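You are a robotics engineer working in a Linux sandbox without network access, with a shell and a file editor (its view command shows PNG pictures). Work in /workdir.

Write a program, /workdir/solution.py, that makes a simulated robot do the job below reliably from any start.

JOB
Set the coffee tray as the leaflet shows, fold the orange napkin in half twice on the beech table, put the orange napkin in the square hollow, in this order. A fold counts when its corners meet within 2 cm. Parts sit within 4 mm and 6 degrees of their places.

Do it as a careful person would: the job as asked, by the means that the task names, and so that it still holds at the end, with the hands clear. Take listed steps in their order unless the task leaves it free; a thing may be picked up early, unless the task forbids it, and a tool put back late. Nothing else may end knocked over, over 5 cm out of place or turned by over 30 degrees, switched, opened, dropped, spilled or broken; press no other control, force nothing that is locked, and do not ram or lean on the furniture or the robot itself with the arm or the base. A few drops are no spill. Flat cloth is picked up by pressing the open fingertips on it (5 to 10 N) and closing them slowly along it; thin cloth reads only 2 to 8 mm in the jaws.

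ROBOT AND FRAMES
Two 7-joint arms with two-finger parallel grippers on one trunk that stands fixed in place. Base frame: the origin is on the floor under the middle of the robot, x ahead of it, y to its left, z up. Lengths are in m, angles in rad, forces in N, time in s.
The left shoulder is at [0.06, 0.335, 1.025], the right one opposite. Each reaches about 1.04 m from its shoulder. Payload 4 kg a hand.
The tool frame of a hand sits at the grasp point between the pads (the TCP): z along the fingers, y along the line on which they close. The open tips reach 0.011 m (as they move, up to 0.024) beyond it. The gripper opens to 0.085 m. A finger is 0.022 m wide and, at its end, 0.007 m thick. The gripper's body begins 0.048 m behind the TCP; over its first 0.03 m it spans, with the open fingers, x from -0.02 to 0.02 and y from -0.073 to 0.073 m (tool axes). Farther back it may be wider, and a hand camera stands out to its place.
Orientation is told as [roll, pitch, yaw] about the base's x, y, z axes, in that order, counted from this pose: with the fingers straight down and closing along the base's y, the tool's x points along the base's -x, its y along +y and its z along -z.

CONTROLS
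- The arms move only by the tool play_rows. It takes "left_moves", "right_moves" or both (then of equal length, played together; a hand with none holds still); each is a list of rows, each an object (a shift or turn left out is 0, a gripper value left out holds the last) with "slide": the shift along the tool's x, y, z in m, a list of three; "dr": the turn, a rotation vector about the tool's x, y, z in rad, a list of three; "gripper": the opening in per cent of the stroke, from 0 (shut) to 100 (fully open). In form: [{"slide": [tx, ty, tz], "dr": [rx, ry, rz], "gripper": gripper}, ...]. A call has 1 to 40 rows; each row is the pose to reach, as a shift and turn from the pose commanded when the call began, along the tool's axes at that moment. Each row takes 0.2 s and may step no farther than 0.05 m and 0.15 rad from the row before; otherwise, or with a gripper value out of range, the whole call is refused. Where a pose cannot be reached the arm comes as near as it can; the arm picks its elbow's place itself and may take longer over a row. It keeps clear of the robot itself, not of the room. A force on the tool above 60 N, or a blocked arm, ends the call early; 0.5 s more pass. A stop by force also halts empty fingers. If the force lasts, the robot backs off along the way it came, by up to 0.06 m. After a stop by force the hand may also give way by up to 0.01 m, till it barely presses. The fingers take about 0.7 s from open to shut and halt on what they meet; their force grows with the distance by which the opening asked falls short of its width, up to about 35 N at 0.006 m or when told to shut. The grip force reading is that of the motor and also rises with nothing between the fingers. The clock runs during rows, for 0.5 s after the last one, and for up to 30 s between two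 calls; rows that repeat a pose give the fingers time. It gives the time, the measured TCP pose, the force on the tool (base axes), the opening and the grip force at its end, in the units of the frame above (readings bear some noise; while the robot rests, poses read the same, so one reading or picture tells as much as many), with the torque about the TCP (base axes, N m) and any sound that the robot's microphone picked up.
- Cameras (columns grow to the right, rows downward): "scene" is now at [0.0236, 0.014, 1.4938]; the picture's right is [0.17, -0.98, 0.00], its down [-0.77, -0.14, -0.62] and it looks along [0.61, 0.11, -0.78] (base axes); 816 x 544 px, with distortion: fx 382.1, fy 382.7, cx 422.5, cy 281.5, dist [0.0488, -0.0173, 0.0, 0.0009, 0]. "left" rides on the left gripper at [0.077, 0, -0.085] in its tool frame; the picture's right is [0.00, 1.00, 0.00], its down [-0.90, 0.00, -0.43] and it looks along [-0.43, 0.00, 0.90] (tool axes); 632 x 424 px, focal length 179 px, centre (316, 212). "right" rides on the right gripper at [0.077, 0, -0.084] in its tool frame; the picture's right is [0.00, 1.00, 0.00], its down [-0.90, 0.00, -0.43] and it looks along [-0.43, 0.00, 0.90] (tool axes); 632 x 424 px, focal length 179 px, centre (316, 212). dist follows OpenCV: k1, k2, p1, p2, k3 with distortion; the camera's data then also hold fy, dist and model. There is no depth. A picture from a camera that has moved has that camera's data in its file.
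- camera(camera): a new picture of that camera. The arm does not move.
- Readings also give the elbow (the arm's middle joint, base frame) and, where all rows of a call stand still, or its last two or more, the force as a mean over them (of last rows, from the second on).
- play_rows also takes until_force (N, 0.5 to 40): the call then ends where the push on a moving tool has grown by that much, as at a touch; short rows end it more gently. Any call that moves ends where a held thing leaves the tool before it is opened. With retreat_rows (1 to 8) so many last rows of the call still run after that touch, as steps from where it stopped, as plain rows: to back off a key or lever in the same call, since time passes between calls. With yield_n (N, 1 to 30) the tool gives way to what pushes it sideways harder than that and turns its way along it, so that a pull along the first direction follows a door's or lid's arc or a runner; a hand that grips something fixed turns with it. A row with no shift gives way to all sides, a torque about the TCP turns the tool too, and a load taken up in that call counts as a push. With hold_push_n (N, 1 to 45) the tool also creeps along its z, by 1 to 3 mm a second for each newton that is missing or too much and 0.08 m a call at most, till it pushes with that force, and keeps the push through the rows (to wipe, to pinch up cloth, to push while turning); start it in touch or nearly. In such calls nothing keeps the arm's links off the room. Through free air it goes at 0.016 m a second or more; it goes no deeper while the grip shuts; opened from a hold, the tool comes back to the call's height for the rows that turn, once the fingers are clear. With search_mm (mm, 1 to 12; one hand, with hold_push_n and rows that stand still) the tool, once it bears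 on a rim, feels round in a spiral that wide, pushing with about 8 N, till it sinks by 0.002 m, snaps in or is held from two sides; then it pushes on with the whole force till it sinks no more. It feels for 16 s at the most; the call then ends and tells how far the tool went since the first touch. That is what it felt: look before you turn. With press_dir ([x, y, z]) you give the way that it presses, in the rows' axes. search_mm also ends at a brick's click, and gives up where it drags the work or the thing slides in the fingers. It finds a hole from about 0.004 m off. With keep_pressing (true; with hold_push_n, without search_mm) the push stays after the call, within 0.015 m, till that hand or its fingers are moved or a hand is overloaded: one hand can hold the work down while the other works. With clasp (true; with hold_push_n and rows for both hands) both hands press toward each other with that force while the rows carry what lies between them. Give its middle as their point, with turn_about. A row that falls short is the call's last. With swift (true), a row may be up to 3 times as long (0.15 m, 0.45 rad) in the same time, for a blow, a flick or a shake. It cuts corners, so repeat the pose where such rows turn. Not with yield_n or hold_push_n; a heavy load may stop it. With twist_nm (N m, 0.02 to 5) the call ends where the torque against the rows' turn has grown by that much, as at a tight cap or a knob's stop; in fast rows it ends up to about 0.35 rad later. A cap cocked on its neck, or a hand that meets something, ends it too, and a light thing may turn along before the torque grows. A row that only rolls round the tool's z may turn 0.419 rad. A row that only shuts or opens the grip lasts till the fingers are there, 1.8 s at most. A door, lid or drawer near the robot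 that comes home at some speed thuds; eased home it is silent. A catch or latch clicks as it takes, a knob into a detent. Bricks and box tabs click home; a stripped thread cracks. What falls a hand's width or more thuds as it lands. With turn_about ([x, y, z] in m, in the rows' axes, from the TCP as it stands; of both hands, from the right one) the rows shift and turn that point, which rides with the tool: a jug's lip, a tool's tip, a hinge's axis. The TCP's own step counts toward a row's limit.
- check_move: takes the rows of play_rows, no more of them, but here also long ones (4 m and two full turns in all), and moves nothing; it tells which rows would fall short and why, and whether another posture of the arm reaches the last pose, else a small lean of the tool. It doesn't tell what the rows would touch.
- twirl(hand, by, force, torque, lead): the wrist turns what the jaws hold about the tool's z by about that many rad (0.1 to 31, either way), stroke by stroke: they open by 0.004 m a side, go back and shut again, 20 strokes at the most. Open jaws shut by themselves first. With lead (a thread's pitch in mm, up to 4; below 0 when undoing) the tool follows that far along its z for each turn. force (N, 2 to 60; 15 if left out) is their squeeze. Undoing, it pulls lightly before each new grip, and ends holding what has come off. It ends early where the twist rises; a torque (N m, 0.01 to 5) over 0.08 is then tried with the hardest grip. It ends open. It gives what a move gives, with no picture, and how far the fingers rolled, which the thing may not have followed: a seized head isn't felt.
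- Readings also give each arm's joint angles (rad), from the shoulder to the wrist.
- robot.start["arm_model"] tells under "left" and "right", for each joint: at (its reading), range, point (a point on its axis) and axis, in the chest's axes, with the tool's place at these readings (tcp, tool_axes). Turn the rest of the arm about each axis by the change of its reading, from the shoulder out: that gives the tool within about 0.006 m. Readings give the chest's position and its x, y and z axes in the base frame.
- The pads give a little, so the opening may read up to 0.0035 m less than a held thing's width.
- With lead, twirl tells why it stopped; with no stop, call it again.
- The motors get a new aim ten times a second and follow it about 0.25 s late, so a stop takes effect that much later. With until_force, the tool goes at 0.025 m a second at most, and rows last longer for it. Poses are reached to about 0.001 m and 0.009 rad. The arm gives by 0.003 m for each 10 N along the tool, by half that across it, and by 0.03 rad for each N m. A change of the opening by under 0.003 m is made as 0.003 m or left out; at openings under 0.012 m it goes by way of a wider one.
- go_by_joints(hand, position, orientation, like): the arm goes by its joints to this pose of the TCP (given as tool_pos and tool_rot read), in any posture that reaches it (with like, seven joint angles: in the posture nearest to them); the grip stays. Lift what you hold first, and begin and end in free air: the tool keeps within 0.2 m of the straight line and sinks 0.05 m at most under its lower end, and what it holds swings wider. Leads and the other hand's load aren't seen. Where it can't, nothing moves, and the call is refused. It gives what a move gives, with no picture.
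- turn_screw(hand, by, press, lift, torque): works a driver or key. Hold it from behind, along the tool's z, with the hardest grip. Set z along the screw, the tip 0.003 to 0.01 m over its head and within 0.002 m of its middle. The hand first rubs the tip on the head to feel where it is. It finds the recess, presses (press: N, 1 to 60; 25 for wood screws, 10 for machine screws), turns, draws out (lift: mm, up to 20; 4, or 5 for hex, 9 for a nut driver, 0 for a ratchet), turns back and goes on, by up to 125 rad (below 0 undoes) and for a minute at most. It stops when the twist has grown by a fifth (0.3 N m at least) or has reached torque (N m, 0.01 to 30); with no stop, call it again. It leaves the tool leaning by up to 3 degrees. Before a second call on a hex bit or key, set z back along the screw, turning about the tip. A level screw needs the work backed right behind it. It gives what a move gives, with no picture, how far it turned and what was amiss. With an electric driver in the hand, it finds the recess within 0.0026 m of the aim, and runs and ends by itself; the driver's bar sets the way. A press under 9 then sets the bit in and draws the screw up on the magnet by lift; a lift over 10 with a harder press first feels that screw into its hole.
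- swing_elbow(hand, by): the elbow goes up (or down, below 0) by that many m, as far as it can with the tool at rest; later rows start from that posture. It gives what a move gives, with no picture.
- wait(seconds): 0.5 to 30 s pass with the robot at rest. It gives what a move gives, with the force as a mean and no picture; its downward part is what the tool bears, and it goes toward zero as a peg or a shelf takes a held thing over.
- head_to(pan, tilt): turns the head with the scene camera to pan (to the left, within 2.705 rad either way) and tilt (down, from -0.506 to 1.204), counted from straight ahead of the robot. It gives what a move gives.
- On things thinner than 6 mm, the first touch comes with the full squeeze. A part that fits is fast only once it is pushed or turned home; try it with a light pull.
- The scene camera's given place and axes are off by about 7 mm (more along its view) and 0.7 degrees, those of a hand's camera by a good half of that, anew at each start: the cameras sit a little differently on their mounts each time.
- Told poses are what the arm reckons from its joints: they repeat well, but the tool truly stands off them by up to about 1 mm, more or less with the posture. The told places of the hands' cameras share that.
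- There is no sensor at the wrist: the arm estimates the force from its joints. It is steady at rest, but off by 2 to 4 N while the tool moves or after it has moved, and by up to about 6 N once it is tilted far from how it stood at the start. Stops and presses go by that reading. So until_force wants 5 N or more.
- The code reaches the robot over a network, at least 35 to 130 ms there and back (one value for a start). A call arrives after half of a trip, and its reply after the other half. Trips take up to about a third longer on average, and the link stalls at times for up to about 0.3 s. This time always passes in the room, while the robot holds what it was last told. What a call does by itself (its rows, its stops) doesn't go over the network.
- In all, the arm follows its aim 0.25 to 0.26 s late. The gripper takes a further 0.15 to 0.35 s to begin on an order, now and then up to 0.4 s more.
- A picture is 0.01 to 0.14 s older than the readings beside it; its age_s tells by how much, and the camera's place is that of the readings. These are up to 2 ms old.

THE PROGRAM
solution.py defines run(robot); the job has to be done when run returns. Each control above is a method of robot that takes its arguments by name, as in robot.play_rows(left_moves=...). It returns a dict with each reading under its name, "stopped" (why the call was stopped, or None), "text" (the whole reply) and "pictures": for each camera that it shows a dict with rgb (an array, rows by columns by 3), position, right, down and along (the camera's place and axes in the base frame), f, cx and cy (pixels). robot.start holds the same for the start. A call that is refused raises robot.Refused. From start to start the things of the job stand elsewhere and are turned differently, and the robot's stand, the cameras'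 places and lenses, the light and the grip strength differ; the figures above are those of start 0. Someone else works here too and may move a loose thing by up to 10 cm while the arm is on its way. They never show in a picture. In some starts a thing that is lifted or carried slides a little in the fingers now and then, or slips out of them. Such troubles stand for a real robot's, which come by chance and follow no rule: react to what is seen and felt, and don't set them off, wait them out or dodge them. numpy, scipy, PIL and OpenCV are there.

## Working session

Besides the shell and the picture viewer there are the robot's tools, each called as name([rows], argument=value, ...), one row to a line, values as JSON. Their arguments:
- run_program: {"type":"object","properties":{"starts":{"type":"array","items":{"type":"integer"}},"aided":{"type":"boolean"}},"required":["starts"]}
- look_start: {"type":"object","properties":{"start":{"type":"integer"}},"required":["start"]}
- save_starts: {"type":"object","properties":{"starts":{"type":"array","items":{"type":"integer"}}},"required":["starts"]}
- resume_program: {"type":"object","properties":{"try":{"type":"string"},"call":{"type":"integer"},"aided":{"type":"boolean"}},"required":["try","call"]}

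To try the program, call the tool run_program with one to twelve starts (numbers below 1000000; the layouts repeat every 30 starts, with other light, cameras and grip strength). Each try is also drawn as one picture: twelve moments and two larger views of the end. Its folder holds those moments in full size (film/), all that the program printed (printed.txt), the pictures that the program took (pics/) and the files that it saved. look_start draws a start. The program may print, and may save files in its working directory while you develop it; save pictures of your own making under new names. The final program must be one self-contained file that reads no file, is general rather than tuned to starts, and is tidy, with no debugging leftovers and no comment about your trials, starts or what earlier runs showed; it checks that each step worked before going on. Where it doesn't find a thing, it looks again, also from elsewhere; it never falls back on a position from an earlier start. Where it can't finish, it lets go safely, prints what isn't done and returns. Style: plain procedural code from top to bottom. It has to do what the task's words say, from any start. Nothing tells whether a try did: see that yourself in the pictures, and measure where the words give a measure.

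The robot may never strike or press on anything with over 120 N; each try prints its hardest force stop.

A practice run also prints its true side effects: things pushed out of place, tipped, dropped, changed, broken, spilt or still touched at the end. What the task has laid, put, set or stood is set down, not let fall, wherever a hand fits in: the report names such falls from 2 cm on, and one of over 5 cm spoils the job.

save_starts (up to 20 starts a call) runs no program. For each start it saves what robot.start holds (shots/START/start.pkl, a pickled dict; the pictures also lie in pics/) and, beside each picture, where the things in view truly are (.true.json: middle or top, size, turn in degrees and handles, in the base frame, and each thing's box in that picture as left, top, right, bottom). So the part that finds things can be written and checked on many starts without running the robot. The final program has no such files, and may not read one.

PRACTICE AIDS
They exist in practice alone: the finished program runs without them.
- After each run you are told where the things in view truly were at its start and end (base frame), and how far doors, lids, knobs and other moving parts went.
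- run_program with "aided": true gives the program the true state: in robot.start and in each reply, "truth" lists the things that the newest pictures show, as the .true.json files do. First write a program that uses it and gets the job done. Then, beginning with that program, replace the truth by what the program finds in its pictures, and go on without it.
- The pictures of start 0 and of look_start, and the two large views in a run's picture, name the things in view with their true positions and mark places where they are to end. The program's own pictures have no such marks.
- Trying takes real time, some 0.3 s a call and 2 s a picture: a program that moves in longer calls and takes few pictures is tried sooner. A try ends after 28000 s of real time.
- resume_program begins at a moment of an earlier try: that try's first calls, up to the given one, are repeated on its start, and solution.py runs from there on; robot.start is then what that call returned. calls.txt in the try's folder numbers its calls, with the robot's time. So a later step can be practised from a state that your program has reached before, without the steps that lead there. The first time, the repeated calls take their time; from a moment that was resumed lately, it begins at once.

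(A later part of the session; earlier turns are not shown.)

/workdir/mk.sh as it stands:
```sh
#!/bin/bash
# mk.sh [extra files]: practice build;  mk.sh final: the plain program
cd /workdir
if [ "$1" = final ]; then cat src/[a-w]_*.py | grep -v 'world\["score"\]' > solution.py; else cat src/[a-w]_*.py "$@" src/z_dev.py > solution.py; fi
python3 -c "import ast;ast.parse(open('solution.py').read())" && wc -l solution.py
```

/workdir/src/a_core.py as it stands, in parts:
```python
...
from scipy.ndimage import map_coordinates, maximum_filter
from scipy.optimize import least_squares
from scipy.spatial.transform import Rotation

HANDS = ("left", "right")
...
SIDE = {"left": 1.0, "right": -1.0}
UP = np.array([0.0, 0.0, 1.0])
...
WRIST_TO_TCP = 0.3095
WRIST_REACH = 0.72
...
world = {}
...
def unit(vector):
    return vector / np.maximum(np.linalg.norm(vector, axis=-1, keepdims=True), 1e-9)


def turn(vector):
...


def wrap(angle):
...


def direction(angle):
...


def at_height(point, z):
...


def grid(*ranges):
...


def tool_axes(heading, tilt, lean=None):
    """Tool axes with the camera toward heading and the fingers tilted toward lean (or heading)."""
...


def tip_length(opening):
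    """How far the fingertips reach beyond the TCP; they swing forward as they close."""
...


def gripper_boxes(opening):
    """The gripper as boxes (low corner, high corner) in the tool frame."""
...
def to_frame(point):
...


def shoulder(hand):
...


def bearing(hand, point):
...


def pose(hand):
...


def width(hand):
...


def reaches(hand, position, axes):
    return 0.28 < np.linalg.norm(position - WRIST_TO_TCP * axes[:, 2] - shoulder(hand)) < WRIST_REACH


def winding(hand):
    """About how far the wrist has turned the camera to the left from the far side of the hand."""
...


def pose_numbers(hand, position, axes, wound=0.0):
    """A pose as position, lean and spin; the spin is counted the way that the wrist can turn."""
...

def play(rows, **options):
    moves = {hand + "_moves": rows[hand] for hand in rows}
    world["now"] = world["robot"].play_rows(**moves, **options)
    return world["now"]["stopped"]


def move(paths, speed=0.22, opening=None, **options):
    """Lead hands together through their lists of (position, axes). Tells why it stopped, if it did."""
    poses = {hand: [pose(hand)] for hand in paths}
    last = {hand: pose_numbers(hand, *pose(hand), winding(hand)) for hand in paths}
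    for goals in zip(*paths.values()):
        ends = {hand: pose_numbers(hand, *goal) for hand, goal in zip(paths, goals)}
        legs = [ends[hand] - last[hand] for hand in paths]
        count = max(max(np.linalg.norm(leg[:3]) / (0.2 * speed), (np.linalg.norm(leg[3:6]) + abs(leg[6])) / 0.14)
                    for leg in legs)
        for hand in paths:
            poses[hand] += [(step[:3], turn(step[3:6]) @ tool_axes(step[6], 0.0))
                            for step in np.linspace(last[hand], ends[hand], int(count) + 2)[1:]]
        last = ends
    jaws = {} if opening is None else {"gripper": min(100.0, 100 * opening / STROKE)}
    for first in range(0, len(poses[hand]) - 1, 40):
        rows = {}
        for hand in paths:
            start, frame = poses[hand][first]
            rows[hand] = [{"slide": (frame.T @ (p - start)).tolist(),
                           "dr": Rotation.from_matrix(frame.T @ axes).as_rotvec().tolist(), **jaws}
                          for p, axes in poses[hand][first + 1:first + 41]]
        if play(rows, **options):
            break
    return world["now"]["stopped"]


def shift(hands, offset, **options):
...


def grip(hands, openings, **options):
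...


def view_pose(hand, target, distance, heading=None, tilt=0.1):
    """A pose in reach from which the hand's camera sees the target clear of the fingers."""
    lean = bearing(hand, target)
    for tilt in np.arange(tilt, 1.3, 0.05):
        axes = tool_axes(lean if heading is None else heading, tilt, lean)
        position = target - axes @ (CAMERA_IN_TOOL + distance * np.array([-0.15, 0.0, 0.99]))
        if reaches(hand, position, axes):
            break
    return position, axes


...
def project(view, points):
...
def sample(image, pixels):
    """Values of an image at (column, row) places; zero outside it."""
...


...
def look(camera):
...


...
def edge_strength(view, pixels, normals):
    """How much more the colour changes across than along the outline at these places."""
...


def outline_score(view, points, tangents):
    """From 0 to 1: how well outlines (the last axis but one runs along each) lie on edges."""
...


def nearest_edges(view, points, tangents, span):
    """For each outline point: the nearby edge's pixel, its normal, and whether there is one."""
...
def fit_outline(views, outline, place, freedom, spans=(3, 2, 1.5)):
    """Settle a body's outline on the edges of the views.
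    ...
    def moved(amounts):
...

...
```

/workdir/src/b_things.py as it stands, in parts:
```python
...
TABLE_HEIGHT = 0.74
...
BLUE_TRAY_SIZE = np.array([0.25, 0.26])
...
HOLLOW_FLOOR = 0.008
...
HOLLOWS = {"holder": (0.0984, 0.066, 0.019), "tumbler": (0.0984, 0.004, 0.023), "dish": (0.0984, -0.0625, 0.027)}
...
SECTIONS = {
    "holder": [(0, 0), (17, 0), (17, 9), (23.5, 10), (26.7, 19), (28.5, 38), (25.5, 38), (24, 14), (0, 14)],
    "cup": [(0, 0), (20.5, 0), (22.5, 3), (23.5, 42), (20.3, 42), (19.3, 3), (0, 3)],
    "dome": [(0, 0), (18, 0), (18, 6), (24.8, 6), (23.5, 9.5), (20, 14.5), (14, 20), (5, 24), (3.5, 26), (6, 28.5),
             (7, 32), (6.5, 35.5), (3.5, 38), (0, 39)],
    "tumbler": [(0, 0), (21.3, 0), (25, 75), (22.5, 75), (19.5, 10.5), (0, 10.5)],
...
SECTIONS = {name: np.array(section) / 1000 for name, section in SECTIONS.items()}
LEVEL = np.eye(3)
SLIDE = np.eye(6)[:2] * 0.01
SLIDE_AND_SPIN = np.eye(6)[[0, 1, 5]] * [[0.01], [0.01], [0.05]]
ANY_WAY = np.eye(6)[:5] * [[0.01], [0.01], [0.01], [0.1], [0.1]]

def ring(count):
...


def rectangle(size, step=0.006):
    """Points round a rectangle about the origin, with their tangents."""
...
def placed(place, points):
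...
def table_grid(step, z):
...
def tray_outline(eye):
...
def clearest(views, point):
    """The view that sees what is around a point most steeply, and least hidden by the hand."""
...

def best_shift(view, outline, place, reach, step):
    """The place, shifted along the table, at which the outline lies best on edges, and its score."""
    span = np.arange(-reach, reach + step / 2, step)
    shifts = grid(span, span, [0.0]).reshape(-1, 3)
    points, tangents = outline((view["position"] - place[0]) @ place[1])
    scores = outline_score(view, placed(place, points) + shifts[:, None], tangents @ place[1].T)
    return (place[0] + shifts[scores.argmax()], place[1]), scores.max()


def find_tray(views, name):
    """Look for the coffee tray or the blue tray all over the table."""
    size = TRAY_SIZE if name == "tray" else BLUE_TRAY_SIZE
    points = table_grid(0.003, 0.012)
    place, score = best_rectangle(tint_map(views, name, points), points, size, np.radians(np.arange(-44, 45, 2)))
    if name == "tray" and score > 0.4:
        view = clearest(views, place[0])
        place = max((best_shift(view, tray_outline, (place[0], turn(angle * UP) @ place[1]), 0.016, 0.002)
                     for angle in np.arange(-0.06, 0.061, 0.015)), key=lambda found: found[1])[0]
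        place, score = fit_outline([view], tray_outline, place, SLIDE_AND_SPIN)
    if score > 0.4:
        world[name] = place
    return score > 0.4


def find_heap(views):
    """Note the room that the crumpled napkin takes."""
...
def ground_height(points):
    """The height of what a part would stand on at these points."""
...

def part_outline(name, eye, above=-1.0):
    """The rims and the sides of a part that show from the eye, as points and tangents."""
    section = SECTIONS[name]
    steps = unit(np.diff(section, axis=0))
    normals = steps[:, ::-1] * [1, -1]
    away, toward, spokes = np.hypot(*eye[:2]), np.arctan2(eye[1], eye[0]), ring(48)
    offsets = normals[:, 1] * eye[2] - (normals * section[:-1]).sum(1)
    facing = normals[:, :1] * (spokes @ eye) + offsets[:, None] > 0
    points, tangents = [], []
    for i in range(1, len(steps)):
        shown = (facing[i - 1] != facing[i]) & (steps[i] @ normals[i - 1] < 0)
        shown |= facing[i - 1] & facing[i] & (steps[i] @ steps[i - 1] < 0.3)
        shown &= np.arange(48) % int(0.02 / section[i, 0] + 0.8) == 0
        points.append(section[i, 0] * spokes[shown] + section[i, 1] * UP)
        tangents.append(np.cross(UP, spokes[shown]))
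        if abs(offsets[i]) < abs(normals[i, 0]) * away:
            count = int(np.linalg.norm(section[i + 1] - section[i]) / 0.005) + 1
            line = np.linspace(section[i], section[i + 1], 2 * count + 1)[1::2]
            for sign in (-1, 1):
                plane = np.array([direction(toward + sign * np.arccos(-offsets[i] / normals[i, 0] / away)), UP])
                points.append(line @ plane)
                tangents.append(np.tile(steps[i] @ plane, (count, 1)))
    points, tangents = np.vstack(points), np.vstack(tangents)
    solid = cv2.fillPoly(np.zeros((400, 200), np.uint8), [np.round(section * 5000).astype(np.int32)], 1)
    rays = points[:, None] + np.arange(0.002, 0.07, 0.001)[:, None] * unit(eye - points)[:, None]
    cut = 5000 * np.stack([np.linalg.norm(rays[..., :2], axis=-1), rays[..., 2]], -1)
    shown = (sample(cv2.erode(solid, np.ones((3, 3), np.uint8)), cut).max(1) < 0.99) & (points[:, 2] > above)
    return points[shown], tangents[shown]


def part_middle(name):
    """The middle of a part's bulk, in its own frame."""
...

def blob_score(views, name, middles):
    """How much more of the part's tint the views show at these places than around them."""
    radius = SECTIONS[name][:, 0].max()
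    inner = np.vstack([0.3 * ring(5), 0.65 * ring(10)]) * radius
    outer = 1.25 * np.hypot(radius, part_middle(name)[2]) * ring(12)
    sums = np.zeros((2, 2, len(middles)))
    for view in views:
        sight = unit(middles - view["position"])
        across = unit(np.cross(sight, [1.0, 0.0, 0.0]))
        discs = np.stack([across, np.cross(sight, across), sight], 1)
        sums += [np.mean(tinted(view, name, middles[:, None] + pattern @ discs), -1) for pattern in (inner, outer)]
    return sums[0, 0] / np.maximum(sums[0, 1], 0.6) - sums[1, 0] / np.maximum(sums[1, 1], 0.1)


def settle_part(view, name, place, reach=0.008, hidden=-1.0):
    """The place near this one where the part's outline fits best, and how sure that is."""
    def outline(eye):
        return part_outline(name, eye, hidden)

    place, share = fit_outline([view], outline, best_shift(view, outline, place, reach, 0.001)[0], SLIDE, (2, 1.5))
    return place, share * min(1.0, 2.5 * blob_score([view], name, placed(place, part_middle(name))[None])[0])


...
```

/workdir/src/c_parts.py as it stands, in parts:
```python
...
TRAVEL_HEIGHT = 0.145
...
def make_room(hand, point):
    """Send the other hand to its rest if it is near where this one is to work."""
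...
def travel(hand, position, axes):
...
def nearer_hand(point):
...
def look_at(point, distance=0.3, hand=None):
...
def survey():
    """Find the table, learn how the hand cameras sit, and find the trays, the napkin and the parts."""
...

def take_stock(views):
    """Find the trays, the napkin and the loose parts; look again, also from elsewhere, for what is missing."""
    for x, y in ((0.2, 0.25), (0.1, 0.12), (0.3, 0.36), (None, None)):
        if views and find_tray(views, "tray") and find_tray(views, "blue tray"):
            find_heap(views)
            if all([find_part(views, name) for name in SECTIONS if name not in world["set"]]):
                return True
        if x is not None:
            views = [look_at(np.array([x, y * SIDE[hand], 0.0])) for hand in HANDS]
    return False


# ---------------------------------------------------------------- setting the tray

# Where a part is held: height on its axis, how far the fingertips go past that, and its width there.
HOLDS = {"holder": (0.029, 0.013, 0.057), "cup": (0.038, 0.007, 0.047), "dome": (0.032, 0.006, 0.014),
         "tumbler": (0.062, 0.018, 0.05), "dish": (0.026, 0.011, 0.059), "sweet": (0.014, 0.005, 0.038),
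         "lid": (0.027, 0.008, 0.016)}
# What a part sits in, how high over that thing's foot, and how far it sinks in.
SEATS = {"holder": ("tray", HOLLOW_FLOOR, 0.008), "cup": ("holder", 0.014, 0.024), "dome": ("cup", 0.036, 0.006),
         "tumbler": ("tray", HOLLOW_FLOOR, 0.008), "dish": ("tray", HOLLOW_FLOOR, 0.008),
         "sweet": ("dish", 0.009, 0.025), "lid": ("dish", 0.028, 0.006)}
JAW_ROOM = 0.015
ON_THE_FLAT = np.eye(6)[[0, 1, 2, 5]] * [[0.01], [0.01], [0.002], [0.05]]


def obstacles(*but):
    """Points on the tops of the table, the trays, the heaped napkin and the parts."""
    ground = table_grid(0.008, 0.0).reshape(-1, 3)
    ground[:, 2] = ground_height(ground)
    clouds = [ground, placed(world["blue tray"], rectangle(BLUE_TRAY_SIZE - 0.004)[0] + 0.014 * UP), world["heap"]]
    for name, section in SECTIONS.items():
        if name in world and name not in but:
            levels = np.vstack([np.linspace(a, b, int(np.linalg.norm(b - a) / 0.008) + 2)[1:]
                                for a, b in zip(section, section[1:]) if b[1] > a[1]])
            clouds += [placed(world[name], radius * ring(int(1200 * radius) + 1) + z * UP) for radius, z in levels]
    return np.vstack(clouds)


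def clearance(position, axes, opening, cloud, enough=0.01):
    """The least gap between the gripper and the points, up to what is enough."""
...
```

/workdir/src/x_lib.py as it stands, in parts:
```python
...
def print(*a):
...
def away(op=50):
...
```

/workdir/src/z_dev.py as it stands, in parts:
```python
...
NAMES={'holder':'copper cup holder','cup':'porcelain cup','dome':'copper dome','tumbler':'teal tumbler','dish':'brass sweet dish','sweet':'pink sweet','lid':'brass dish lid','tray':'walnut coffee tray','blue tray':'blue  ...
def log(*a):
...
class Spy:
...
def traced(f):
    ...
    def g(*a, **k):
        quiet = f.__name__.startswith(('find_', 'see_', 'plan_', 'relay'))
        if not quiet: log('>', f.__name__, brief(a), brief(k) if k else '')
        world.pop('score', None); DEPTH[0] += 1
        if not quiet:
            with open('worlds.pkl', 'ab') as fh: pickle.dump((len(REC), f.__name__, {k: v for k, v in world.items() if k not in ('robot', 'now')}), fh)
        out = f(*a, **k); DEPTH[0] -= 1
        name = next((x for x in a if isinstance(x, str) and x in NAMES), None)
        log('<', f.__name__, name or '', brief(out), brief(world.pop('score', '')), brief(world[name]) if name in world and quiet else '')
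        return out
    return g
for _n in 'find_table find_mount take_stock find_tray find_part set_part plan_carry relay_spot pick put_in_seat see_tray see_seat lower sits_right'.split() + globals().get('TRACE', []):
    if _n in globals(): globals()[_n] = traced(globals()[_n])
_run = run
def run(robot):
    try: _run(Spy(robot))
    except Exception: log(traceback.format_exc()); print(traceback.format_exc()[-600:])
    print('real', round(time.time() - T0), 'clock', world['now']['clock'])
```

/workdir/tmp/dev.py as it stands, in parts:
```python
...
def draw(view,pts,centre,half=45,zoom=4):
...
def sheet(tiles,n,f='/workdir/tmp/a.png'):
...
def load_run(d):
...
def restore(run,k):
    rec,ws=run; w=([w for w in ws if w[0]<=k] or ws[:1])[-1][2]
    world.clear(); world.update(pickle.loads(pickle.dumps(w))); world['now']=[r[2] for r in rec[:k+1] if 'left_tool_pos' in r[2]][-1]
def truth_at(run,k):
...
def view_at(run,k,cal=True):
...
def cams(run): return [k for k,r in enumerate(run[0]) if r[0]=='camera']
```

```bash
cd /workdir && cp -r src tmp/src_011 && python3 - <<'EOF'
f='src/a_core.py'; s=open(f).read()
s=s.replace('from scipy.optimize import least_squares\n','from scipy.optimize import least_squares\nfrom scipy.spatial import cKDTree\n')
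s=s.replace('''    return 0.28 < np.linalg.norm(position - WRIST_TO_TCP * axes[:, 2] - shoulder(hand)) < WRIST_REACH
''','''    return 0.29 < np.linalg.norm(position - WRIST_TO_TCP * axes[:, 2] - shoulder(hand)) < WRIST_REACH


def within_reach(hand, position, axes):
    """The axes, leaned away from the shoulder or toward it by as little as brings the position in reach."""
    hinge = direction(bearing(hand, position) - np.pi / 2)
    leaned = (turn(angle * hinge) @ axes for angle in sorted(np.arange(-30, 31) * 0.03, key=abs))
    return next((choice for choice in leaned if reaches(hand, position, choice)), axes)
''')
s=s.replace('''def play(rows, **options):''','''def numbers_pose(numbers):
    return numbers[:3], turn(numbers[3:6]) @ tool_axes(numbers[6], 0.0)


def play(rows, **options):''')
s=s.replace('''            poses[hand] += [(step[:3], turn(step[3:6]) @ tool_axes(step[6], 0.0))
                            for step in np.linspace(last[hand], ends[hand], int(count) + 2)[1:]]
''','''            poses[hand] += [numbers_pose(step) for step in np.linspace(last[hand], ends[hand], int(count) + 2)[1:]]
''')
s=s.replace('''    for tilt in np.arange(tilt, 1.3, 0.05):
        axes = tool_axes(lean if heading is None else heading, tilt, lean)
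''','''    for change in sorted(np.arange(-12, 24) * 0.05, key=abs):
        axes = tool_axes(lean if heading is None else heading, tilt + change, lean)
''')
open(f,'w').write(s)

f='src/b_things.py'; s=open(f).read()
s=s.replace('''def best_shift(view, outline, place, reach, step):
    """The place, shifted along the table, at which the outline lies best on edges, and its score."""
    span = np.arange(-reach, reach + step / 2, step)
    shifts = grid(span, span, [0.0]).reshape(-1, 3)
    points, tangents = outline((view["position"] - place[0]) @ place[1])
    scores = outline_score(view, placed(place, points) + shifts[:, None], tangents @ place[1].T)
    return (place[0] + shifts[scores.argmax()], place[1]), scores.max()
''','''def best_shift(view, outline, place, reach, step):
    """The place, shifted along the table, at which the outline lies best on edges, and its score."""
    span = np.arange(-reach, reach + step / 2, step)
    shifts = grid(span, span, [0.0]).reshape(-1, 3)
    points, tangents = outline((view["position"] - place[0]) @ place[1])
    scores = outline_score(view, placed(place, points) + shifts[:, None], tangents @ place[1].T)
    return (place[0] + shifts[scores.argmax()], place[1]), scores.max()


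def best_of(choices):
    """Of (choice, score) pairs, the one with the highest score."""
    return max(choices, key=lambda choice: choice[1], default=(None, -np.inf))
''')
s=s.replace('''        place = max((best_shift(view, tray_outline, (place[0], turn(angle * UP) @ place[1]), 0.016, 0.002)
                     for angle in np.arange(-0.06, 0.061, 0.015)), key=lambda found: found[1])[0]
''','''        place, _ = best_of(best_shift(view, tray_outline, (place[0], turn(angle * UP) @ place[1]), 0.016, 0.002)
                           for angle in np.arange(-0.06, 0.061, 0.015))
''')
s=s.replace('''def blob_score(views, name, middles):''','''def part_surface(name):
    """Points all over the outside of a part, in its own frame."""
    section = SECTIONS[name]
    levels = np.vstack([np.linspace(a, b, int(np.linalg.norm(b - a) / 0.008) + 2)
                        for a, b in zip(section, section[1:]) if b[1] > a[1]])
    return np.vstack([radius * ring(int(1000 * radius) + 1) + z * UP for radius, z in np.unique(levels, axis=0)])


SURFACES = {name: part_surface(name) for name in SECTIONS}


def resting(name, spot, axes):
    """The place of a part that is turned this way, has its middle over the spot and touches down at its height."""
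    return at_height(spot - axes @ part_middle(name), spot[2] - (SURFACES[name] @ axes[2]).min()), axes


def blob_score(views, name, middles):''')
s=s.replace('''    return sums[0, 0] / np.maximum(sums[0, 1], 0.6) - sums[1, 0] / np.maximum(sums[1, 1], 0.1)''','''    return sums[0, 0] / np.maximum(sums[0, 1], 0.6) - 0.8 * sums[1, 0] / np.maximum(sums[1, 1], 0.1)''')
a=s.index('def settle_part')
s=s[:a]+'''def settle_part(views, name, place, freedom=SLIDE, hidden=-1.0):
    """The place near this one where the part's outline fits best, and how sure that is."""
    def outline(eye):
        return part_outline(name, eye, hidden)

    place, _ = best_shift(views[0], outline, place, 0.008, 0.001)
    place, share = fit_outline(views, outline, place, freedom, (3, 2, 1.5)[-1 - len(views):])
    return place, share * min(1.0, 2.5 * blob_score(views, name, placed(place, part_middle(name))[None])[0])


def likely_spots(views, name, count):
    """The spots on the table, apart from the other parts, that show most of the part's tint."""
    spots = table_grid(0.006, 0.0).reshape(-1, 3)
    spots[:, 2] = ground_height(spots)
    blobs = blob_score(views, name, spots + np.minimum(part_middle(name), 0.028))
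    for other in (SECTIONS.keys() & world.keys()) - {name, SEATS[name][0]}:
        blobs[np.linalg.norm((spots - world[other][0])[:, :2], axis=1) < 0.03] = -1
    for _ in range(count):
        yield spots[blobs.argmax()]
        blobs[np.linalg.norm(spots - spots[blobs.argmax()], axis=1) < 0.015] = -1


def find_part(views, name):
    """Look for a part as it was last seen, then upright all over the table. Gives its place and how sure that is."""
    found = [settle_part([clearest(views, world[name][0])], name, world[name])] if name in world else []
    if best_of(found)[1] < 0.6:
        found += [settle_part([clearest(views, spot)], name, (spot, LEVEL)) for spot in likely_spots(views, name, 5)]
    return best_of(found)


def shows_crumbs(views, place):
    """Whether the sweet shows the green crumbs of its top."""
    face = placed(place, part_middle("sweet")) + grid(*[np.arange(-0.012, 0.012, 0.001)] * 2, [0.008]).reshape(-1, 3)
    yellowness = [sample(view["tint"], project(view, face)) @ [-1, 1, 0] for view in views]
    return min(np.percentile(values, 95) - np.median(values) for values in yellowness) > 0.2


def find_fallen(views, name, spots):
    """Look for a part at these spots in all the ways in which it may lie. Gives its place and how sure that is."""
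    found = []
    for spot in spots:
        steps = ground_height(spot + SECTIONS[name][1, 0] * ring(16))
        found.append(settle_part(views, name, (spot, LEVEL)))
        for tilt in LYING_TILTS[name] + (0.3,) * bool(np.ptp(steps) > 0):
            poses = [resting(name, spot, turn(tilt * hinge)) for hinge in ring(1 if tilt > 3 else 20)]
            place, _ = best_of(best_shift(views[0], lambda eye: part_outline(name, eye), place, 0.018, 0.002)
                               for place in poses)
            place, score = settle_part(views, name, place, ANY_WAY)
            found.append((place, score - 0.12))
    place, score = best_of(found)
    if name == "sweet" and abs(place[1][2, 2]) > 0.7 and shows_crumbs(views, place) != (place[1][2, 2] > 0):
        place = placed(place, 2 * part_middle(name)), place[1] @ turn([np.pi, 0.0, 0.0])
    return place, score
'''
s=s.replace('''ANY_WAY = np.eye(6)[:5] * [[0.01], [0.01], [0.01], [0.1], [0.1]]''','''ANY_WAY = np.diag([0.01, 0.01, 0.01, 0.1, 0.1, 0.1])''')
s=s.replace('''LEVEL = np.eye(3)
''','''# The tilts at which a part that has fallen over can come to rest.
LYING_TILTS = {"holder": (1.1, 1.5, np.pi), "cup": (1.55, np.pi), "dome": (2.15,), "tumbler": (1.52, np.pi),
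               "dish": (1.48, np.pi), "sweet": (1.57,), "lid": (2.35,)}
# What a part sits in, how high over that thing's foot, and how far it sinks in.
SEATS = {"holder": ("tray", HOLLOW_FLOOR, 0.008), "cup": ("holder", 0.014, 0.024), "dome": ("cup", 0.036, 0.006),
         "tumbler": ("tray", HOLLOW_FLOOR, 0.008), "dish": ("tray", HOLLOW_FLOOR, 0.008),
         "sweet": ("dish", 0.009, 0.025), "lid": ("dish", 0.028, 0.006)}
LEVEL = np.eye(3)
''')
open(f,'w').write(s)

f='src/c_parts.py'; s=open(f).read()
a=s.index('def take_stock')
s=s[:a]+'''def take_stock(views):
    """Find the trays, the napkin and the loose parts; look again, also from elsewhere, for what is missing."""
    for x, y in ((0.2, 0.25), (0.12, 0.2), (0.3, 0.36), (None, None)):
        if views and find_tray(views, "tray") and find_tray(views, "blue tray"):
            find_heap(views)
            for name in [name for name in SECTIONS if name not in world["set"]]:
                place, score = find_part(views, name)
                if score > 0.33:
                    world[name] = place
            return True
        if x is not None:
            views = [look_at(np.array([x, y * SIDE[hand], 0.0])) for hand in HANDS]
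    return False


def peek_position(target, axes, height):
    """Where the TCP is at this height when its camera sees the target past what the fingers hold."""
    start = target - 0.066 * axes[:, 0]
    return start + (height - start[2]) / axes[2, 2] * axes[:, 2]


def two_looks(hand, target, axes):
    """Two close views of a place, from side by side."""
    views = []
    for side in (-0.045, 0.045):
        position = peek_position(target, axes, TRAVEL_HEIGHT) + side * axes[:, 1]
        travel(hand, position, within_reach(hand, position, axes))
        views.append(look(hand))
    return views


def search_for(name, near):
    """Look for a part near a place, then all over the table, and see from close by how it lies."""
    world.pop(name, None)
    places = grid([0.12, 0.33], [-0.4, -0.15, 0.1, 0.35], [0.0]).reshape(-1, 3)
    for point in [at_height(near, 0.0)] + sorted(places, key=lambda place: np.linalg.norm(place - near)):
        views = [look_at(point, 0.27)]
        place, score = find_fallen(views, name, likely_spots(views, name, 3))
        if score > 0.3:
            middle = placed(place, part_middle(name))
            hand = nearer_hand(middle)
            views = two_looks(hand, middle, view_pose(hand, middle, 0.22)[1])
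            place, score = find_fallen(views, name, [at_height(middle, ground_height(middle))])
            if score > 0.33:
                world[name] = place
                return True
    return False


# ---------------------------------------------------------------- setting the tray

# Where an upright part is held: height on its axis, how far the fingertips go past that, and its width there.
HOLDS = {"holder": (0.029, 0.013, 0.057), "cup": (0.038, 0.007, 0.047), "dome": (0.032, 0.006, 0.014),
         "tumbler": (0.062, 0.018, 0.05), "dish": (0.026, 0.011, 0.059), "sweet": (0.014, 0.005, 0.038),
         "lid": (0.027, 0.008, 0.016)}
JAW_ROOM = 0.015


def hold_of(name):
    if world[name][1][2, 2] > 0.8:
        return HOLDS[name]
    return 1.2 * part_middle(name)[2], 0.006, 2 * SECTIONS[name][:, 0].max()


def obstacles(*but):
    """Points on the tops of the table, the trays, the heaped napkin and the parts."""
    ground = table_grid(0.008, 0.0).reshape(-1, 3)
    ground[:, 2] = ground_height(ground)
    rim = placed(world["blue tray"], rectangle(BLUE_TRAY_SIZE - 0.004)[0] + 0.014 * UP)
    parts = [placed(world[name], SURFACES[name]) for name in SECTIONS if name in world and name not in but]
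    return np.vstack([ground, rim, world["heap"], *parts])


def around(point, cloud):
    return cloud[np.linalg.norm(cloud - point, axis=1) < 0.25]


def clearance(position, axes, opening, cloud, enough=0.01):
    """The least gap between the gripper and the points, up to what is enough."""
    local = (cloud - position) @ axes
    boxes = gripper_boxes(opening)
    local = local[((local > boxes.min((0, 1)) - enough) & (local < boxes.max((0, 1)) + enough)).all(1), None]
    return np.maximum(boxes[:, 0] - local, local - boxes[:, 1]).max(-1).min(initial=enough)


def merit_of(hand, position, axes, opening, cloud):
    """How good a pose is to work in: in reach, clear of things, little twisted and leaning away from the shoulder."""
    ahead = direction(bearing(hand, position))
    twist = pose_numbers(hand, position, axes)[6] - bearing(hand, position)
    if abs(twist) > 2.7 or not all(reaches(hand, at_height(position, z), axes) for z in (position[2], TRAVEL_HEIGHT)):
        return -np.inf
    gap, lean = clearance(position, axes, opening, cloud), at_height(axes[:, 2], 0.0)
    awry = np.linalg.norm(lean) * (np.linalg.norm(lean) - lean @ ahead)
    return 400 * min(gap, 0.004) + 100 * gap - 0.1 * twist ** 2 - 3 * awry


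def grasp(name, place, axes):
    """The TCP's position for holding the part at this place, and the part's place in the tool frame."""
    height, depth, span = hold_of(name)
    position = placed(place, height * UP) - (tip_length(span) - depth) * axes[:, 2]
    return position, ((place[0] - position) @ axes, axes.T @ place[1])


def put_position(name, held, spot, axes):
    """The TCP's position at which the held part touches down on the spot."""
    return resting(name, spot, axes @ held[1])[0] - axes @ held[0]


def plan_carry(hand, name, goal):
    """How the hand best takes a level part to the goal: (hand, goal, axes to pick, axes to put), and its merit."""
    cloud = obstacles(name, SEATS[name][0])
    spots = world[name][0], goal + 0.016 * UP * (name == "sweet")
    clouds, plans = [around(spot, cloud) for spot in spots], []
    for tilt in np.arange(0.0, 0.75, 0.07):
        ends = []
        for spot, near in zip(spots, clouds):
            choices = [tool_axes(bearing(hand, spot) + twist, tilt) for twist in np.arange(-1.6, 2.1, 0.1)]
            ends.append(best_of((axes, merit_of(hand, grasp(name, (spot, LEVEL), axes)[0], axes,
                                                HOLDS[name][2] + JAW_ROOM, near)) for axes in choices))
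        plans.append(((hand, goal, ends[0][0], ends[1][0]), ends[0][1] + ends[1][1] - 0.5 * tilt - 4 * tilt ** 2))
    return best_of(plans)


def plan_righting(hand, name, goal):
    """Like plan_carry, for a tilted or fallen part that is to be set down as nearly upright as can be."""
    cloud, opening, axis = obstacles(name), hold_of(name)[2] + JAW_ROOM, world[name][1][:, 2]
    near, picks = around(world[name][0], cloud) - 0.002 * UP, []
    for offset, tilt, side in itertools.product(np.arange(-0.8, 0.9, 0.4), np.arange(0.05, 1.1, 0.125), (-1, 1)):
        along = tool_axes(bearing(hand, world[name][0]) + offset, tilt)[:, 2]
        across = side * unit(np.cross(along, axis))
        axes = np.column_stack([np.cross(across, along), across, along])
        merit = merit_of(hand, grasp(name, world[name], axes)[0], axes, opening, near)
        picks.append((axes, merit - 2 * np.arccos(-along @ axis) - tilt ** 2 + 0.3 * side))
    pick_axes, pick_merit = best_of(picks)
    held = grasp(name, world[name], pick_axes)[1]
    needed = np.arctan2(held[1][0, 2], -held[1][2, 2])
    near, puts = around(goal, cloud) - 0.004 * UP, []
    for most, heading in itertools.product((0.65, 0.8, 0.95, 1.1), np.arange(0, 2 * np.pi, 0.2)):
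        axes = tool_axes(heading, np.clip(needed, -most, most))
        merit = merit_of(hand, put_position(name, held, goal, axes), axes, opening, near)
        puts.append((axes, merit - 3 * max(abs(needed) - most, 0.0)))
    put_axes, put_merit = best_of(puts)
    return (hand, goal, pick_axes, put_axes), pick_merit + put_merit


def relay_spot(name):
    """A free and flat place, off the table's edge, that both hands reach well."""
    spots = grid(np.arange(0.1, 0.3, 0.015), np.arange(-0.4, 0.4, 0.015), [0.0]).reshape(-1, 3)
    spots[:, 2] = ground_height(spots)
    cloud, merits = obstacles(name), []
    for spot in spots:
        gaps = np.linalg.norm((cloud - spot)[:, :2], axis=1) - np.clip(cloud[:, 2], 0.01, 0.03)
        room = gaps[np.abs(cloud[:, 2] - spot[2]) > 0.002].min()
        strain = np.clip([np.linalg.norm(spot - shoulder(hand)) for hand in HANDS], 0.76, 0.9).sum()
        merits.append(10 * min(room, 0.04) - strain - 0.2 * np.linalg.norm(spot - [0.2, -0.1, 0.0]))
    return spots[np.argmax(merits)]


def holds(hand):
    return abs(width(hand) - world["grip view"]["opening"]) < 0.004


def has_slid(name, view):
    """Whether the held part's edges have left the places that they had in the picture when it was gripped."""
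    before = world["grip view"]
    place = placed(before["tool"], world["held"][0]), before["tool"][1] @ world["held"][1]
    points, tangents = part_outline(name, (before["position"] - place[0]) @ place[1])
    outline = placed(place, points), tangents @ place[1].T
    edges, normals, clear = nearest_edges(before, *outline, 3)
    now, _, found = nearest_edges({**view, "position": before["position"], "axes": before["axes"]}, *outline, 3)
    clear &= edge_strength(before, edges, normals) > 0.03
    world["score"] = (clear & found & (np.linalg.norm(now - edges, axis=1) < 1.1)).sum() / clear.sum()
    return (clear & found & (np.linalg.norm(now - edges, axis=1) < 1.1)).sum() < 0.5 * clear.sum()


def pick(hand, name, axes):
    """Look at the part from close by and grip it, unless it has been moved. Tells whether it is held."""
    top = at_height(placed(world[name], part_middle(name)), placed(world[name], SURFACES[name])[:, 2].max())
    upright = axes if axes[2, 2] < -0.85 else tool_axes(pose_numbers(hand, top, axes)[6], 0.5, bearing(hand, top))
    position = peek_position(top, upright, max(top[2] + 0.06, 0.115))
    travel(hand, position, within_reach(hand, position, upright))
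    place, score = find_part([look(hand)], name)
    if score < 0.3 or np.linalg.norm(place[0] - world[name][0]) > 0.008:
        return False
    world[name] = place
    span = hold_of(name)[2]
    position = grasp(name, place, axes)[0]
    move({hand: [(at_height(position, pose(hand)[0][2]), axes), (at_height(position, top[2] + 0.035), axes)]},
         opening=span + JAW_ROOM)
    move({hand: [(position, axes)]}, speed=0.05, until_force=10)
    if np.linalg.norm(pose(hand)[0] - position) < 0.007:
        grip([hand], np.linspace(span + JAW_ROOM, span - 0.01, 4))
    if abs(width(hand) - span + 0.001) > 0.005:
        let_go(hand, span + JAW_ROOM)
        return False
    world["grip view"] = look(hand)
    position, axes = pose(hand)
    world["held"] = (place[0] - position) @ axes * [1, 0, 1], axes.T @ place[1]
    return True


def let_go(hand, opening):
    grip([hand], np.linspace(width(hand), opening, 4)[1:])
    shift([hand], max(TRAVEL_HEIGHT - pose(hand)[0][2], 0.04) * UP, speed=0.12)


def low_way(hand, start, goal, cloud, room):
    """The shares and places of a short way that goes round what is tall and keeps off the table's edge."""
    shares = np.linspace(0, 1, int(np.linalg.norm(goal - start) / 0.02) + 3)[:, None]
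    bulge = np.sqrt(shares * (1 - shares)) * np.cross(UP, goal - start)
    tall = cKDTree(np.vstack([cloud[cloud[:, 2] > 0.02], shoulder(hand)])[:, :2])
    ways = []
    for first, last in itertools.product(np.arange(-8, 9) / 4, repeat=2):
        way = start + shares * (goal - start) + (first + shares * (last - first)) * bulge
        toll = 1 + 12 * (tall.query(way[:, :2])[0] < room) + 30 * (way[:, 0] < 0.075)
        toll += 15 * (np.linalg.norm(way - shoulder(hand), axis=1) > 0.86)
        ways.append((way, -np.linalg.norm(np.diff(way, axis=0), axis=1) @ (toll[1:] + toll[:-1])))
    return zip(shares, best_of(ways)[0])


def carry(hand, name, goal, axes):
    """Bring the TCP over the goal, with the held part no higher than need be. Tells whether it is still held."""
    height, depth, span = HOLDS[name]
    margin = SECTIONS[name][:, 1].max() - height + depth
    cloud, radius = obstacles(name), SECTIONS[name][:, 0].max()
    first, last = pose_numbers(hand, *pose(hand), winding(hand)), pose_numbers(hand, goal, axes)
    way = []
    for share, position in low_way(hand, first[:3], goal, cloud, radius + 0.02):
        turned = within_reach(hand, position, numbers_pose(first + share * (last - first))[1])
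        body = position + placed(world["held"], SURFACES[name]) @ turned.T
        near = around(position, cloud)
        ground = near[cKDTree(body[:, :2]).query(near[:, :2])[0] < 0.007, 2].max(initial=0.0)
        position[2] += ground + np.clip(margin, 0.012, 0.023) - body[:, 2].min()
        while clearance(position, turned, span, near) < 0.006:
            position[2] += 0.004
        way.append((position, turned))
    heights = maximum_filter([position[2] for position, _ in way], 3)
    heights[[0, -1]] = np.maximum(heights[[0, -1]], [first[2], goal[2]])
    way = [(at_height(position, z), turned) for (position, turned), z in zip(way, heights)]
    return not move({hand: way[:1] + way}, speed=0.2) and holds(hand)


def see_tray(views):
    """Measure the coffee tray anew; what has been set on it goes along."""
    place, share = fit_outline(views, tray_outline, world["tray"], SLIDE_AND_SPIN, (5, 3, 2, 1.5))
    if share < 0.4:
        turned = [(world["tray"][0], turn(angle * UP) @ world["tray"][1]) for angle in np.arange(-0.15, 0.16, 0.03)]
        place, _ = best_of(best_shift(views[0], lambda eye: [column[::4] for column in tray_outline(eye)],
                                      place, 0.1, 0.0025) for place in turned)
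        place, share = fit_outline(views, tray_outline, place, SLIDE_AND_SPIN, (5, 3, 2, 1.5))
    world["score"] = share
    if share > 0.35:
        world["tray"] = place
        for name, foot in world["set"].items():
            world[name] = placed(place, foot), LEVEL
    return share > 0.35


def seat(name):
    base, height, _ = SEATS[name]
    return placed(world[base], at_height(HOLLOWS[name], height) if base == "tray" else height * UP)


def see_seat(view, name):
    base = SEATS[name][0]
    if not see_tray([view]):
        return False
    if base != "tray":
        rim = SECTIONS[base][:, 1].max() - 0.012
        world[base], _ = fit_outline([view], lambda eye: part_outline(base, eye, rim), world[base], SLIDE, (2, 1.5))
    return True


def lower(hand, position, axes, sink):
    """Lower the hand to a position, slowly over the last stretch. Tells how far short of it something stopped it."""
    over = at_height(position, pose(hand)[0][2]), axes
    move({hand: [over, over]}, speed=0.1)
    if over[0][2] < position[2] + sink + 0.008 or not move({hand: [(position + (sink + 0.005) * UP, axes)]},
                                                           speed=0.05, until_force=8):
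        move({hand: [(position, axes)]}, speed=0.01, until_force=7)
    return pose(hand)[0][2] - position[2]


def put_in_seat(hand, name, axes):
    """Look at the seat past the held part and lower the part into it, trying beside it if it meets a rim."""
    sink = SEATS[name][2]
    height = put_position(name, world["held"], seat(name), axes)[2] + sink + 0.015
    if not carry(hand, name, peek_position(seat(name) + sink * UP, axes, height), axes):
        return False
    view = look(hand)
    if not see_seat(view, name) or has_slid(name, view):
        return False
    # The fingers don't fit into the dish, so the sweet is let go when they are just over its rim.
    fingertips = HOLDS[name][0] - HOLDS[name][1] - 0.01 * abs(axes[2, 0])
    spare = max(sink - fingertips, 0.0) * (name == "sweet")
    position = put_position(name, world["held"], seat(name) + spare * UP, axes)
    if carry(hand, name, position, axes):
        for offset in np.vstack([np.zeros(3), 0.0022 * ring(6)[[0, 3, 1, 4, 2, 5]]]):
            if lower(hand, position + offset, axes, sink - spare) < 0.0035:
                return holds(hand)
            shift([hand], 0.006 * UP)
            if not holds(hand) or has_slid(name, look(hand)):
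                break
    return False


def sits_right(views, name):
    """Whether the part is level and home in its seat."""
    freedom, hidden = (SLIDE, -1.0) if name == "sweet" else (ANY_WAY, SEATS[name][2])
    place, score = settle_part(views, name, (seat(name), LEVEL), freedom, hidden)
    offset = placed(place, 2 * part_middle(name)) - 2 * part_middle(name) - seat(name)
    world["score"] = offset, place[1][:2, 2], score
    world[name] = place
    if score < 0.25:
        del world[name]
    elif np.hypot(*offset[:2]) < 0.0045 and abs(offset[2]) < 0.0045 and place[1][2, 2] > np.cos(0.1) or name == "sweet":
        world[name] = seat(name) + at_height(offset, 0.0) / 2, LEVEL
        world["set"][name] = (world[name][0] - world["tray"][0]) @ world["tray"][1]
    return name in world["set"]


def plan_move(name):
    """Straight to the seat if one hand can do that, else to a free spot between the hands."""
    foot, axes = world[name]
    if axes[2, 2] < 0.997:
        spot = relay_spot(name)
        return best_of(plan_righting(hand, name, spot) for hand in HANDS)
    plan, merit = plan_carry(nearer_hand(seat(name)), name, seat(name))
    if merit > 3.5 or np.linalg.norm(foot - shoulder(plan[0])) < 0.8:
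        if np.ptp(ground_height(foot + SECTIONS[name][1, 0] * ring(16))) == 0:
            return plan, merit
    return plan_carry(nearer_hand(foot), name, relay_spot(name))


def set_part(name):
    """Bring a part to its seat; find it again and stand it up if it gets away. Tells whether it sits there."""
    near = world["blue tray"][0]
    for _ in range(14):
        if name not in world and not search_for(name, near):
            return False
        (hand, goal, pick_axes, put_axes), merit = plan_move(name)
        if merit == -np.inf:
            return False
        make_room(hand, goal)
        near, opening = world[name][0], hold_of(name)[2] + JAW_ROOM
        if not pick(hand, name, pick_axes):
            del world[name]
            continue
        if np.array_equal(goal, seat(name)):
            if put_in_seat(hand, name, put_axes):
                let_go(hand, opening)
                views, near = two_looks(hand, seat(name) + 0.03 * UP, put_axes), seat(name)
                see_tray(views)
                if sits_right(views, name):
                    return True
                continue
            goal = relay_spot(name)
        position = put_position(name, world["held"], goal - 0.001 * UP, put_axes)
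        if holds(hand) and carry(hand, name, position, put_axes):
            lower(hand, position, put_axes, 0.002)
        world[name], near = (goal, LEVEL), pose(hand)[0]
        if not holds(hand) or (put_axes @ world["held"][1])[2, 2] < 0.99:
            del world[name]
        let_go(hand, opening)
    return False
'''
open(f,'w').write(s)
f='src/z_dev.py'; s=open(f).read()
s=s.replace("see_seat lower sits_right'","see_seat lower sits_right find_fallen search_for plan_righting has_slid'").replace("('find_', 'see_', 'plan_', 'relay')","('find_', 'see_', 'plan_', 'relay', 'has_')")
open(f,'w').write(s)
EOF
cat > tmp/t18.py <<'EOF'
exec(open('/workdir/tmp/dev.py').read())
tiles=[]
for d,k,n in [('011_start6',97,'cup'),('011_start8',180,'tumbler'),('011_start8',183,'tumbler'),('011_start8',190,'tumbler'),('011_start11',355,'sweet'),('011_start11',360,'sweet'),('011_start15',325,'sweet'),('011_start22',215,'sweet'),('011_start7',220,'dish'),('011_start7',225,'dish'),('011_start15',58,'holder'),('011_start6',94,'dome'),('011_start6',94,'lid'),('011_start6',94,'dish'),('011_start6',94,'tumbler')]:
    run=load_run(d); k=[c for c in cams(run) if c>=k][0]; restore(run,k); v=view_at(run,k); t=truth_at(run,k)[NAMES[n]]; c=to_frame(t['centre']); world.pop(n,None)
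    t0=time.time(); pl,sc=find_fallen([v],n,likely_spots([v],n,3))
    print(d,k,n,t['tilt'],np.degrees(np.arccos(pl[1][2,2])).round(),((placed(pl,SECTIONS[n][:,1].max()/2*UP)-c)*1000).round(),round(sc,2),round(time.time()-t0,1))
    s=np.linalg.norm(c-v['position']); half=int(12/s); im=draw(v,placed(pl,part_outline(n,(v['position']-pl[0])@pl[1])[0]),c,half,150/half); im=cv2.resize(im,(300,300)); tiles.append(im)
sheet(tiles,5)
EOF
python3 tmp/t18.py
```

```text
011_start6 97 cup 0 0.0 [ 0.  1. -0.] 0.82 1.2
011_start8 180 tumbler 88 88.0 [ 2. -3.  0.] 0.46 1.3
011_start8 183 tumbler 88 88.0 [-1.  0.  0.] 0.73 1.3
011_start8 190 tumbler 88 88.0 [-1. -1.  2.] 0.56 1.5
011_start11 355 sweet 177 180.0 [-1. -1. -1.] 0.91 1.0
011_start11 361 sweet 177 180.0 [ 0.  0. -1.] 1.0 0.8
011_start15 325 sweet 180 180.0 [-0. -1. -0.] 0.94 0.9
011_start22 217 sweet 0 0.0 [-1.  0. -0.] 1.0 0.7
011_start7 221 dish 16 15.0 [ 0. -3. -1.] 0.58 2.2
011_start7 227 dish 16 15.0 [-0.  1. -2.] 0.87 2.1
011_start15 60 holder 8 0.0 [ 0. -0. -2.] 0.55 2.8
011_start6 94 dome 0 0.0 [ 1. -1.  0.] 0.62 1.3
011_start6 94 lid 0 0.0 [-1. -1. -0.] 0.93 1.2
011_start6 94 dish 0 0.0 [-1. -1. -0.] 0.77 1.3
011_start6 94 tumbler 0 0.0 [-0. -1.  0.] 0.73 1.3
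```

```bash
cd /workdir && python3 - <<'EOF'
f='src/c_parts.py'; s=open(f).read()
s=s.replace('''        place, score = find_fallen(views, name, likely_spots(views, name, 3))
        if score > 0.3:
            middle = placed(place, part_middle(name))
            hand = nearer_hand(middle)
            views = two_looks(hand, middle, view_pose(hand, middle, 0.22)[1])
            place, score = find_fallen(views, name, [at_height(middle, ground_height(middle))])
''','''        place, score = find_fallen(views, name, [seat(name), *likely_spots(views, name, 3)])
        if score > 0.3:
            middle = placed(place, part_middle(name))
            hand = nearer_hand(middle)
            views = two_looks(hand, middle, view_pose(hand, middle, 0.22)[1])
            place, score = find_fallen(views, name, [seat(name), at_height(middle, ground_height(middle))])
''')
a=s.index('def seat(name)'); b=s.index('def see_seat')
seat=s[a:b]; s=s[:a]+s[b:]
a=s.index('def sits_right'); b=s.index('def plan_move')
s=s[:a]+'''def see_seated(hand, name, axes):
    """See from two sides how the part has come to sit."""
    views = two_looks(hand, seat(name) + 0.03 * UP, axes)
    see_tray(views)
    freedom, hidden = (SLIDE, -1.0) if name == "sweet" else (ANY_WAY, SEATS[name][2])
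    world[name], score = settle_part(views, name, (seat(name), LEVEL), freedom, hidden)
    world["score"] = world[name][0] - seat(name), world[name][1][:2, 2], score
    if score < 0.25:
        del world[name]


def is_home(name):
    """Whether the part was last seen level in its seat; from then on it is known by its place on the tray."""
    offset = placed(world[name], 2 * part_middle(name)) - 2 * part_middle(name) - seat(name)
    if np.hypot(*offset[:2]) < 0.005 and abs(offset[2]) < 0.0045 and world[name][1][2, 2] > np.cos(0.1):
        world[name] = seat(name) + at_height(offset, 0.0) / 2, LEVEL
        world["set"][name] = (world[name][0] - world["tray"][0]) @ world["tray"][1]
    return name in world["set"]


'''+s[b:]
s=s.replace('''            return False
        (hand, goal, pick_axes, put_axes), merit = plan_move(name)''','''            return False
        if is_home(name):
            return True
        (hand, goal, pick_axes, put_axes), merit = plan_move(name)''')
s=s.replace('''                views, near = two_looks(hand, seat(name) + 0.03 * UP, put_axes), seat(name)
                see_tray(views)
                if sits_right(views, name):
                    return True
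                continue
''','''                see_seated(hand, name, put_axes)
                near = seat(name)
                continue
''')
open(f,'w').write(s)
f='src/b_things.py'; s=open(f).read()
s=s.replace('def part_outline(',seat+'def part_outline(')
open(f,'w').write(s)
f='src/z_dev.py'; s=open(f).read()
s=s.replace("lower sits_right","lower see_seated")
import pickle
sig={tuple(pickle.load(open(f'shots/{i}/start.pkl','rb'))['left_tool_pos'][:2])+tuple(pickle.load(open(f'shots/{i}/start.pkl','rb'))['right_tool_pos'][:2]):i for i in range(30)}
print(len(sig))
s=s.replace("_run = run\n","import os\nSIG = %r\ndef layout(robot): return SIG[min(SIG, key=lambda k: np.abs(np.subtract(k, list(robot.start['left_tool_pos'][:2]) + list(robot.start['right_tool_pos'][:2]))).sum())]\n_run = run\n"%{tuple(map(float,k)):v for k,v in sig.items()})
s=s.replace("    try: _run(Spy(robot))","    log(os.getcwd(), layout(robot))\n    try: _run(Spy(robot))")
open(f,'w').write(s)
s=open('src/c_parts.py').read()
a=s.index('def plan_righting'); b=s.index('def relay_spot')
up=s[a:b].replace('plan_righting','plan_upset').replace('world[name][1][:, 2]\n','-world[name][1][:, 2]\n').replace('np.arctan2(held[1][0, 2], -held[1][2, 2])','np.arctan2(-held[1][0, 2], held[1][2, 2])')
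open('src/x6.py','w').write('\n\n'+up+'''
def upset(name, mode, rng):
    for step in mode:
        for _ in range(3):
            spot = relay_spot(name)
            if step == 'r': (hand, goal, pa, pu), merit = plan_carry('left', name, spot)
            elif step == 'u': (hand, goal, pa, pu), merit = best_of(plan_upset(h, name, spot) for h in HANDS)
            else:
                hand, goal = nearer_hand(spot), spot; a = world[name][1][:, 2]; b = bearing(hand, spot)
                h = b + (np.arctan2(a[1], a[0]) - b + np.pi / 2) % np.pi - np.pi / 2
                pa, pu = tool_axes(h, 0), tool_axes(b + np.clip(wrap(h - b + rng.choice([-1, 1]) * rng.uniform(1.2, 3)), -2.6, 2.6), 0)
            make_room(hand, goal); opening = hold_of(name)[2] + JAW_ROOM
            log('UPSET', name, step)
            ok = pick(hand, name, pa)
            if ok:
                p = put_position(name, world['held'], goal + 0.002 * UP, pu)
                if carry(hand, name, p, pu): lower(hand, p, pu, 0.002)
                let_go(hand, 0.085)
            if not search_for(name, goal): return
            if ok: break
PLAN = {0: dict(holder='ru', tumbler='rus'), 1: dict(cup='rus', sweet='ruu'), 2: dict(dome='ru', dish='ruu'), 4: dict(holder='ruu', lid='ru'),
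        9: dict(cup='ruu', tumbler='ruu'), 16: dict(dish='rus', sweet='rus')}
def run(robot):
    world.clear()
    world.update(robot=robot, now=robot.start, axes=LEVEL, origin=TABLE_HEIGHT * UP, set={}, heap=np.zeros((0, 3)))
    survey(); plan = PLAN.get(layout(robot), {}); rng = np.random.default_rng(layout(robot))
    for name in SECTIONS:
        if name in plan: upset(name, plan[name], rng)
        if not set_part(name):
            print("Not done:", name)
            return
''')
EOF
cat > tmp/t19.py <<'EOF'
exec(open('/workdir/tmp/dev.py').read())
tiles=[]
for d in ['5','6','7','8','10','13','22','3']:
    run=load_run('011_start'+d); k=[w[0] for w in run[1] if w[1]=='set_part'][3]; restore(run,k); n='tumbler'; world['tray']=at_height(world['tray'][0],0),world['tray'][1]
    t0=time.time(); (hand,goal,pa,pu),merit=plan_move(n); t1=time.time()
    p,world['held']=grasp(n,world[n],pa); pose=lambda h:(p,pa); winding=lambda h:0; W=[]
    move=lambda paths,**k:W.extend(paths[hand]); holds=lambda h:True
    carry(hand,n,put_position(n,world['held'],goal,pu),pu); print(d,hand,goal,round(merit,2),round(t1-t0,1),round(time.time()-t1,1),[int((q[2]-p[2])*1000+4) for q,_ in W],max(np.arccos(-a[2,2]) for _,a in W).round(2))
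    im=np.zeros((250,500,3),np.uint8); px=lambda q:(int(250-q[1]*500),int(235-q[0]*500))
    for q in obstacles(): cv2.circle(im,px(q),2,(int(min(255,40+q[2]*4000)),)*3,-1)
    for q,_ in W: cv2.circle(im,px(q),2,(0,0,255),-1)
    tiles.append(im)
sheet(tiles,3)
EOF
python3 tmp/t19.py; ./mk.sh src/x6.py
```

```text
30
5 left [ 0.115 -0.265  0.008] 5.15 0.6 0.1 [37, 37, 37, 37, 38, 38, 38, 38, 38, 24, 24, 24, 24, 25, 25, 25, 25, 25, 25, 25, 25, 25, 25, 25, 25, 41, 41, 41, 41, 41, 41, 32, 32] 0.22
1288 solution.pyTraceback (most recent call last):
  File "/workdir/tmp/t19.py", line 4, in <module>
    run=load_run('011_start'+d); k=[w[0] for w in run[1] if w[1]=='set_part'][3]; restore(run,k); n='tumbler'; world['tray']=at_height(world['tray'][0],0),world['tray'][1]
                                   ~~~~~~~~~~~~~~~~~~~~~~~~~~~~~~~~~~~~~~~~~~^^^
IndexError: list index out of range
```

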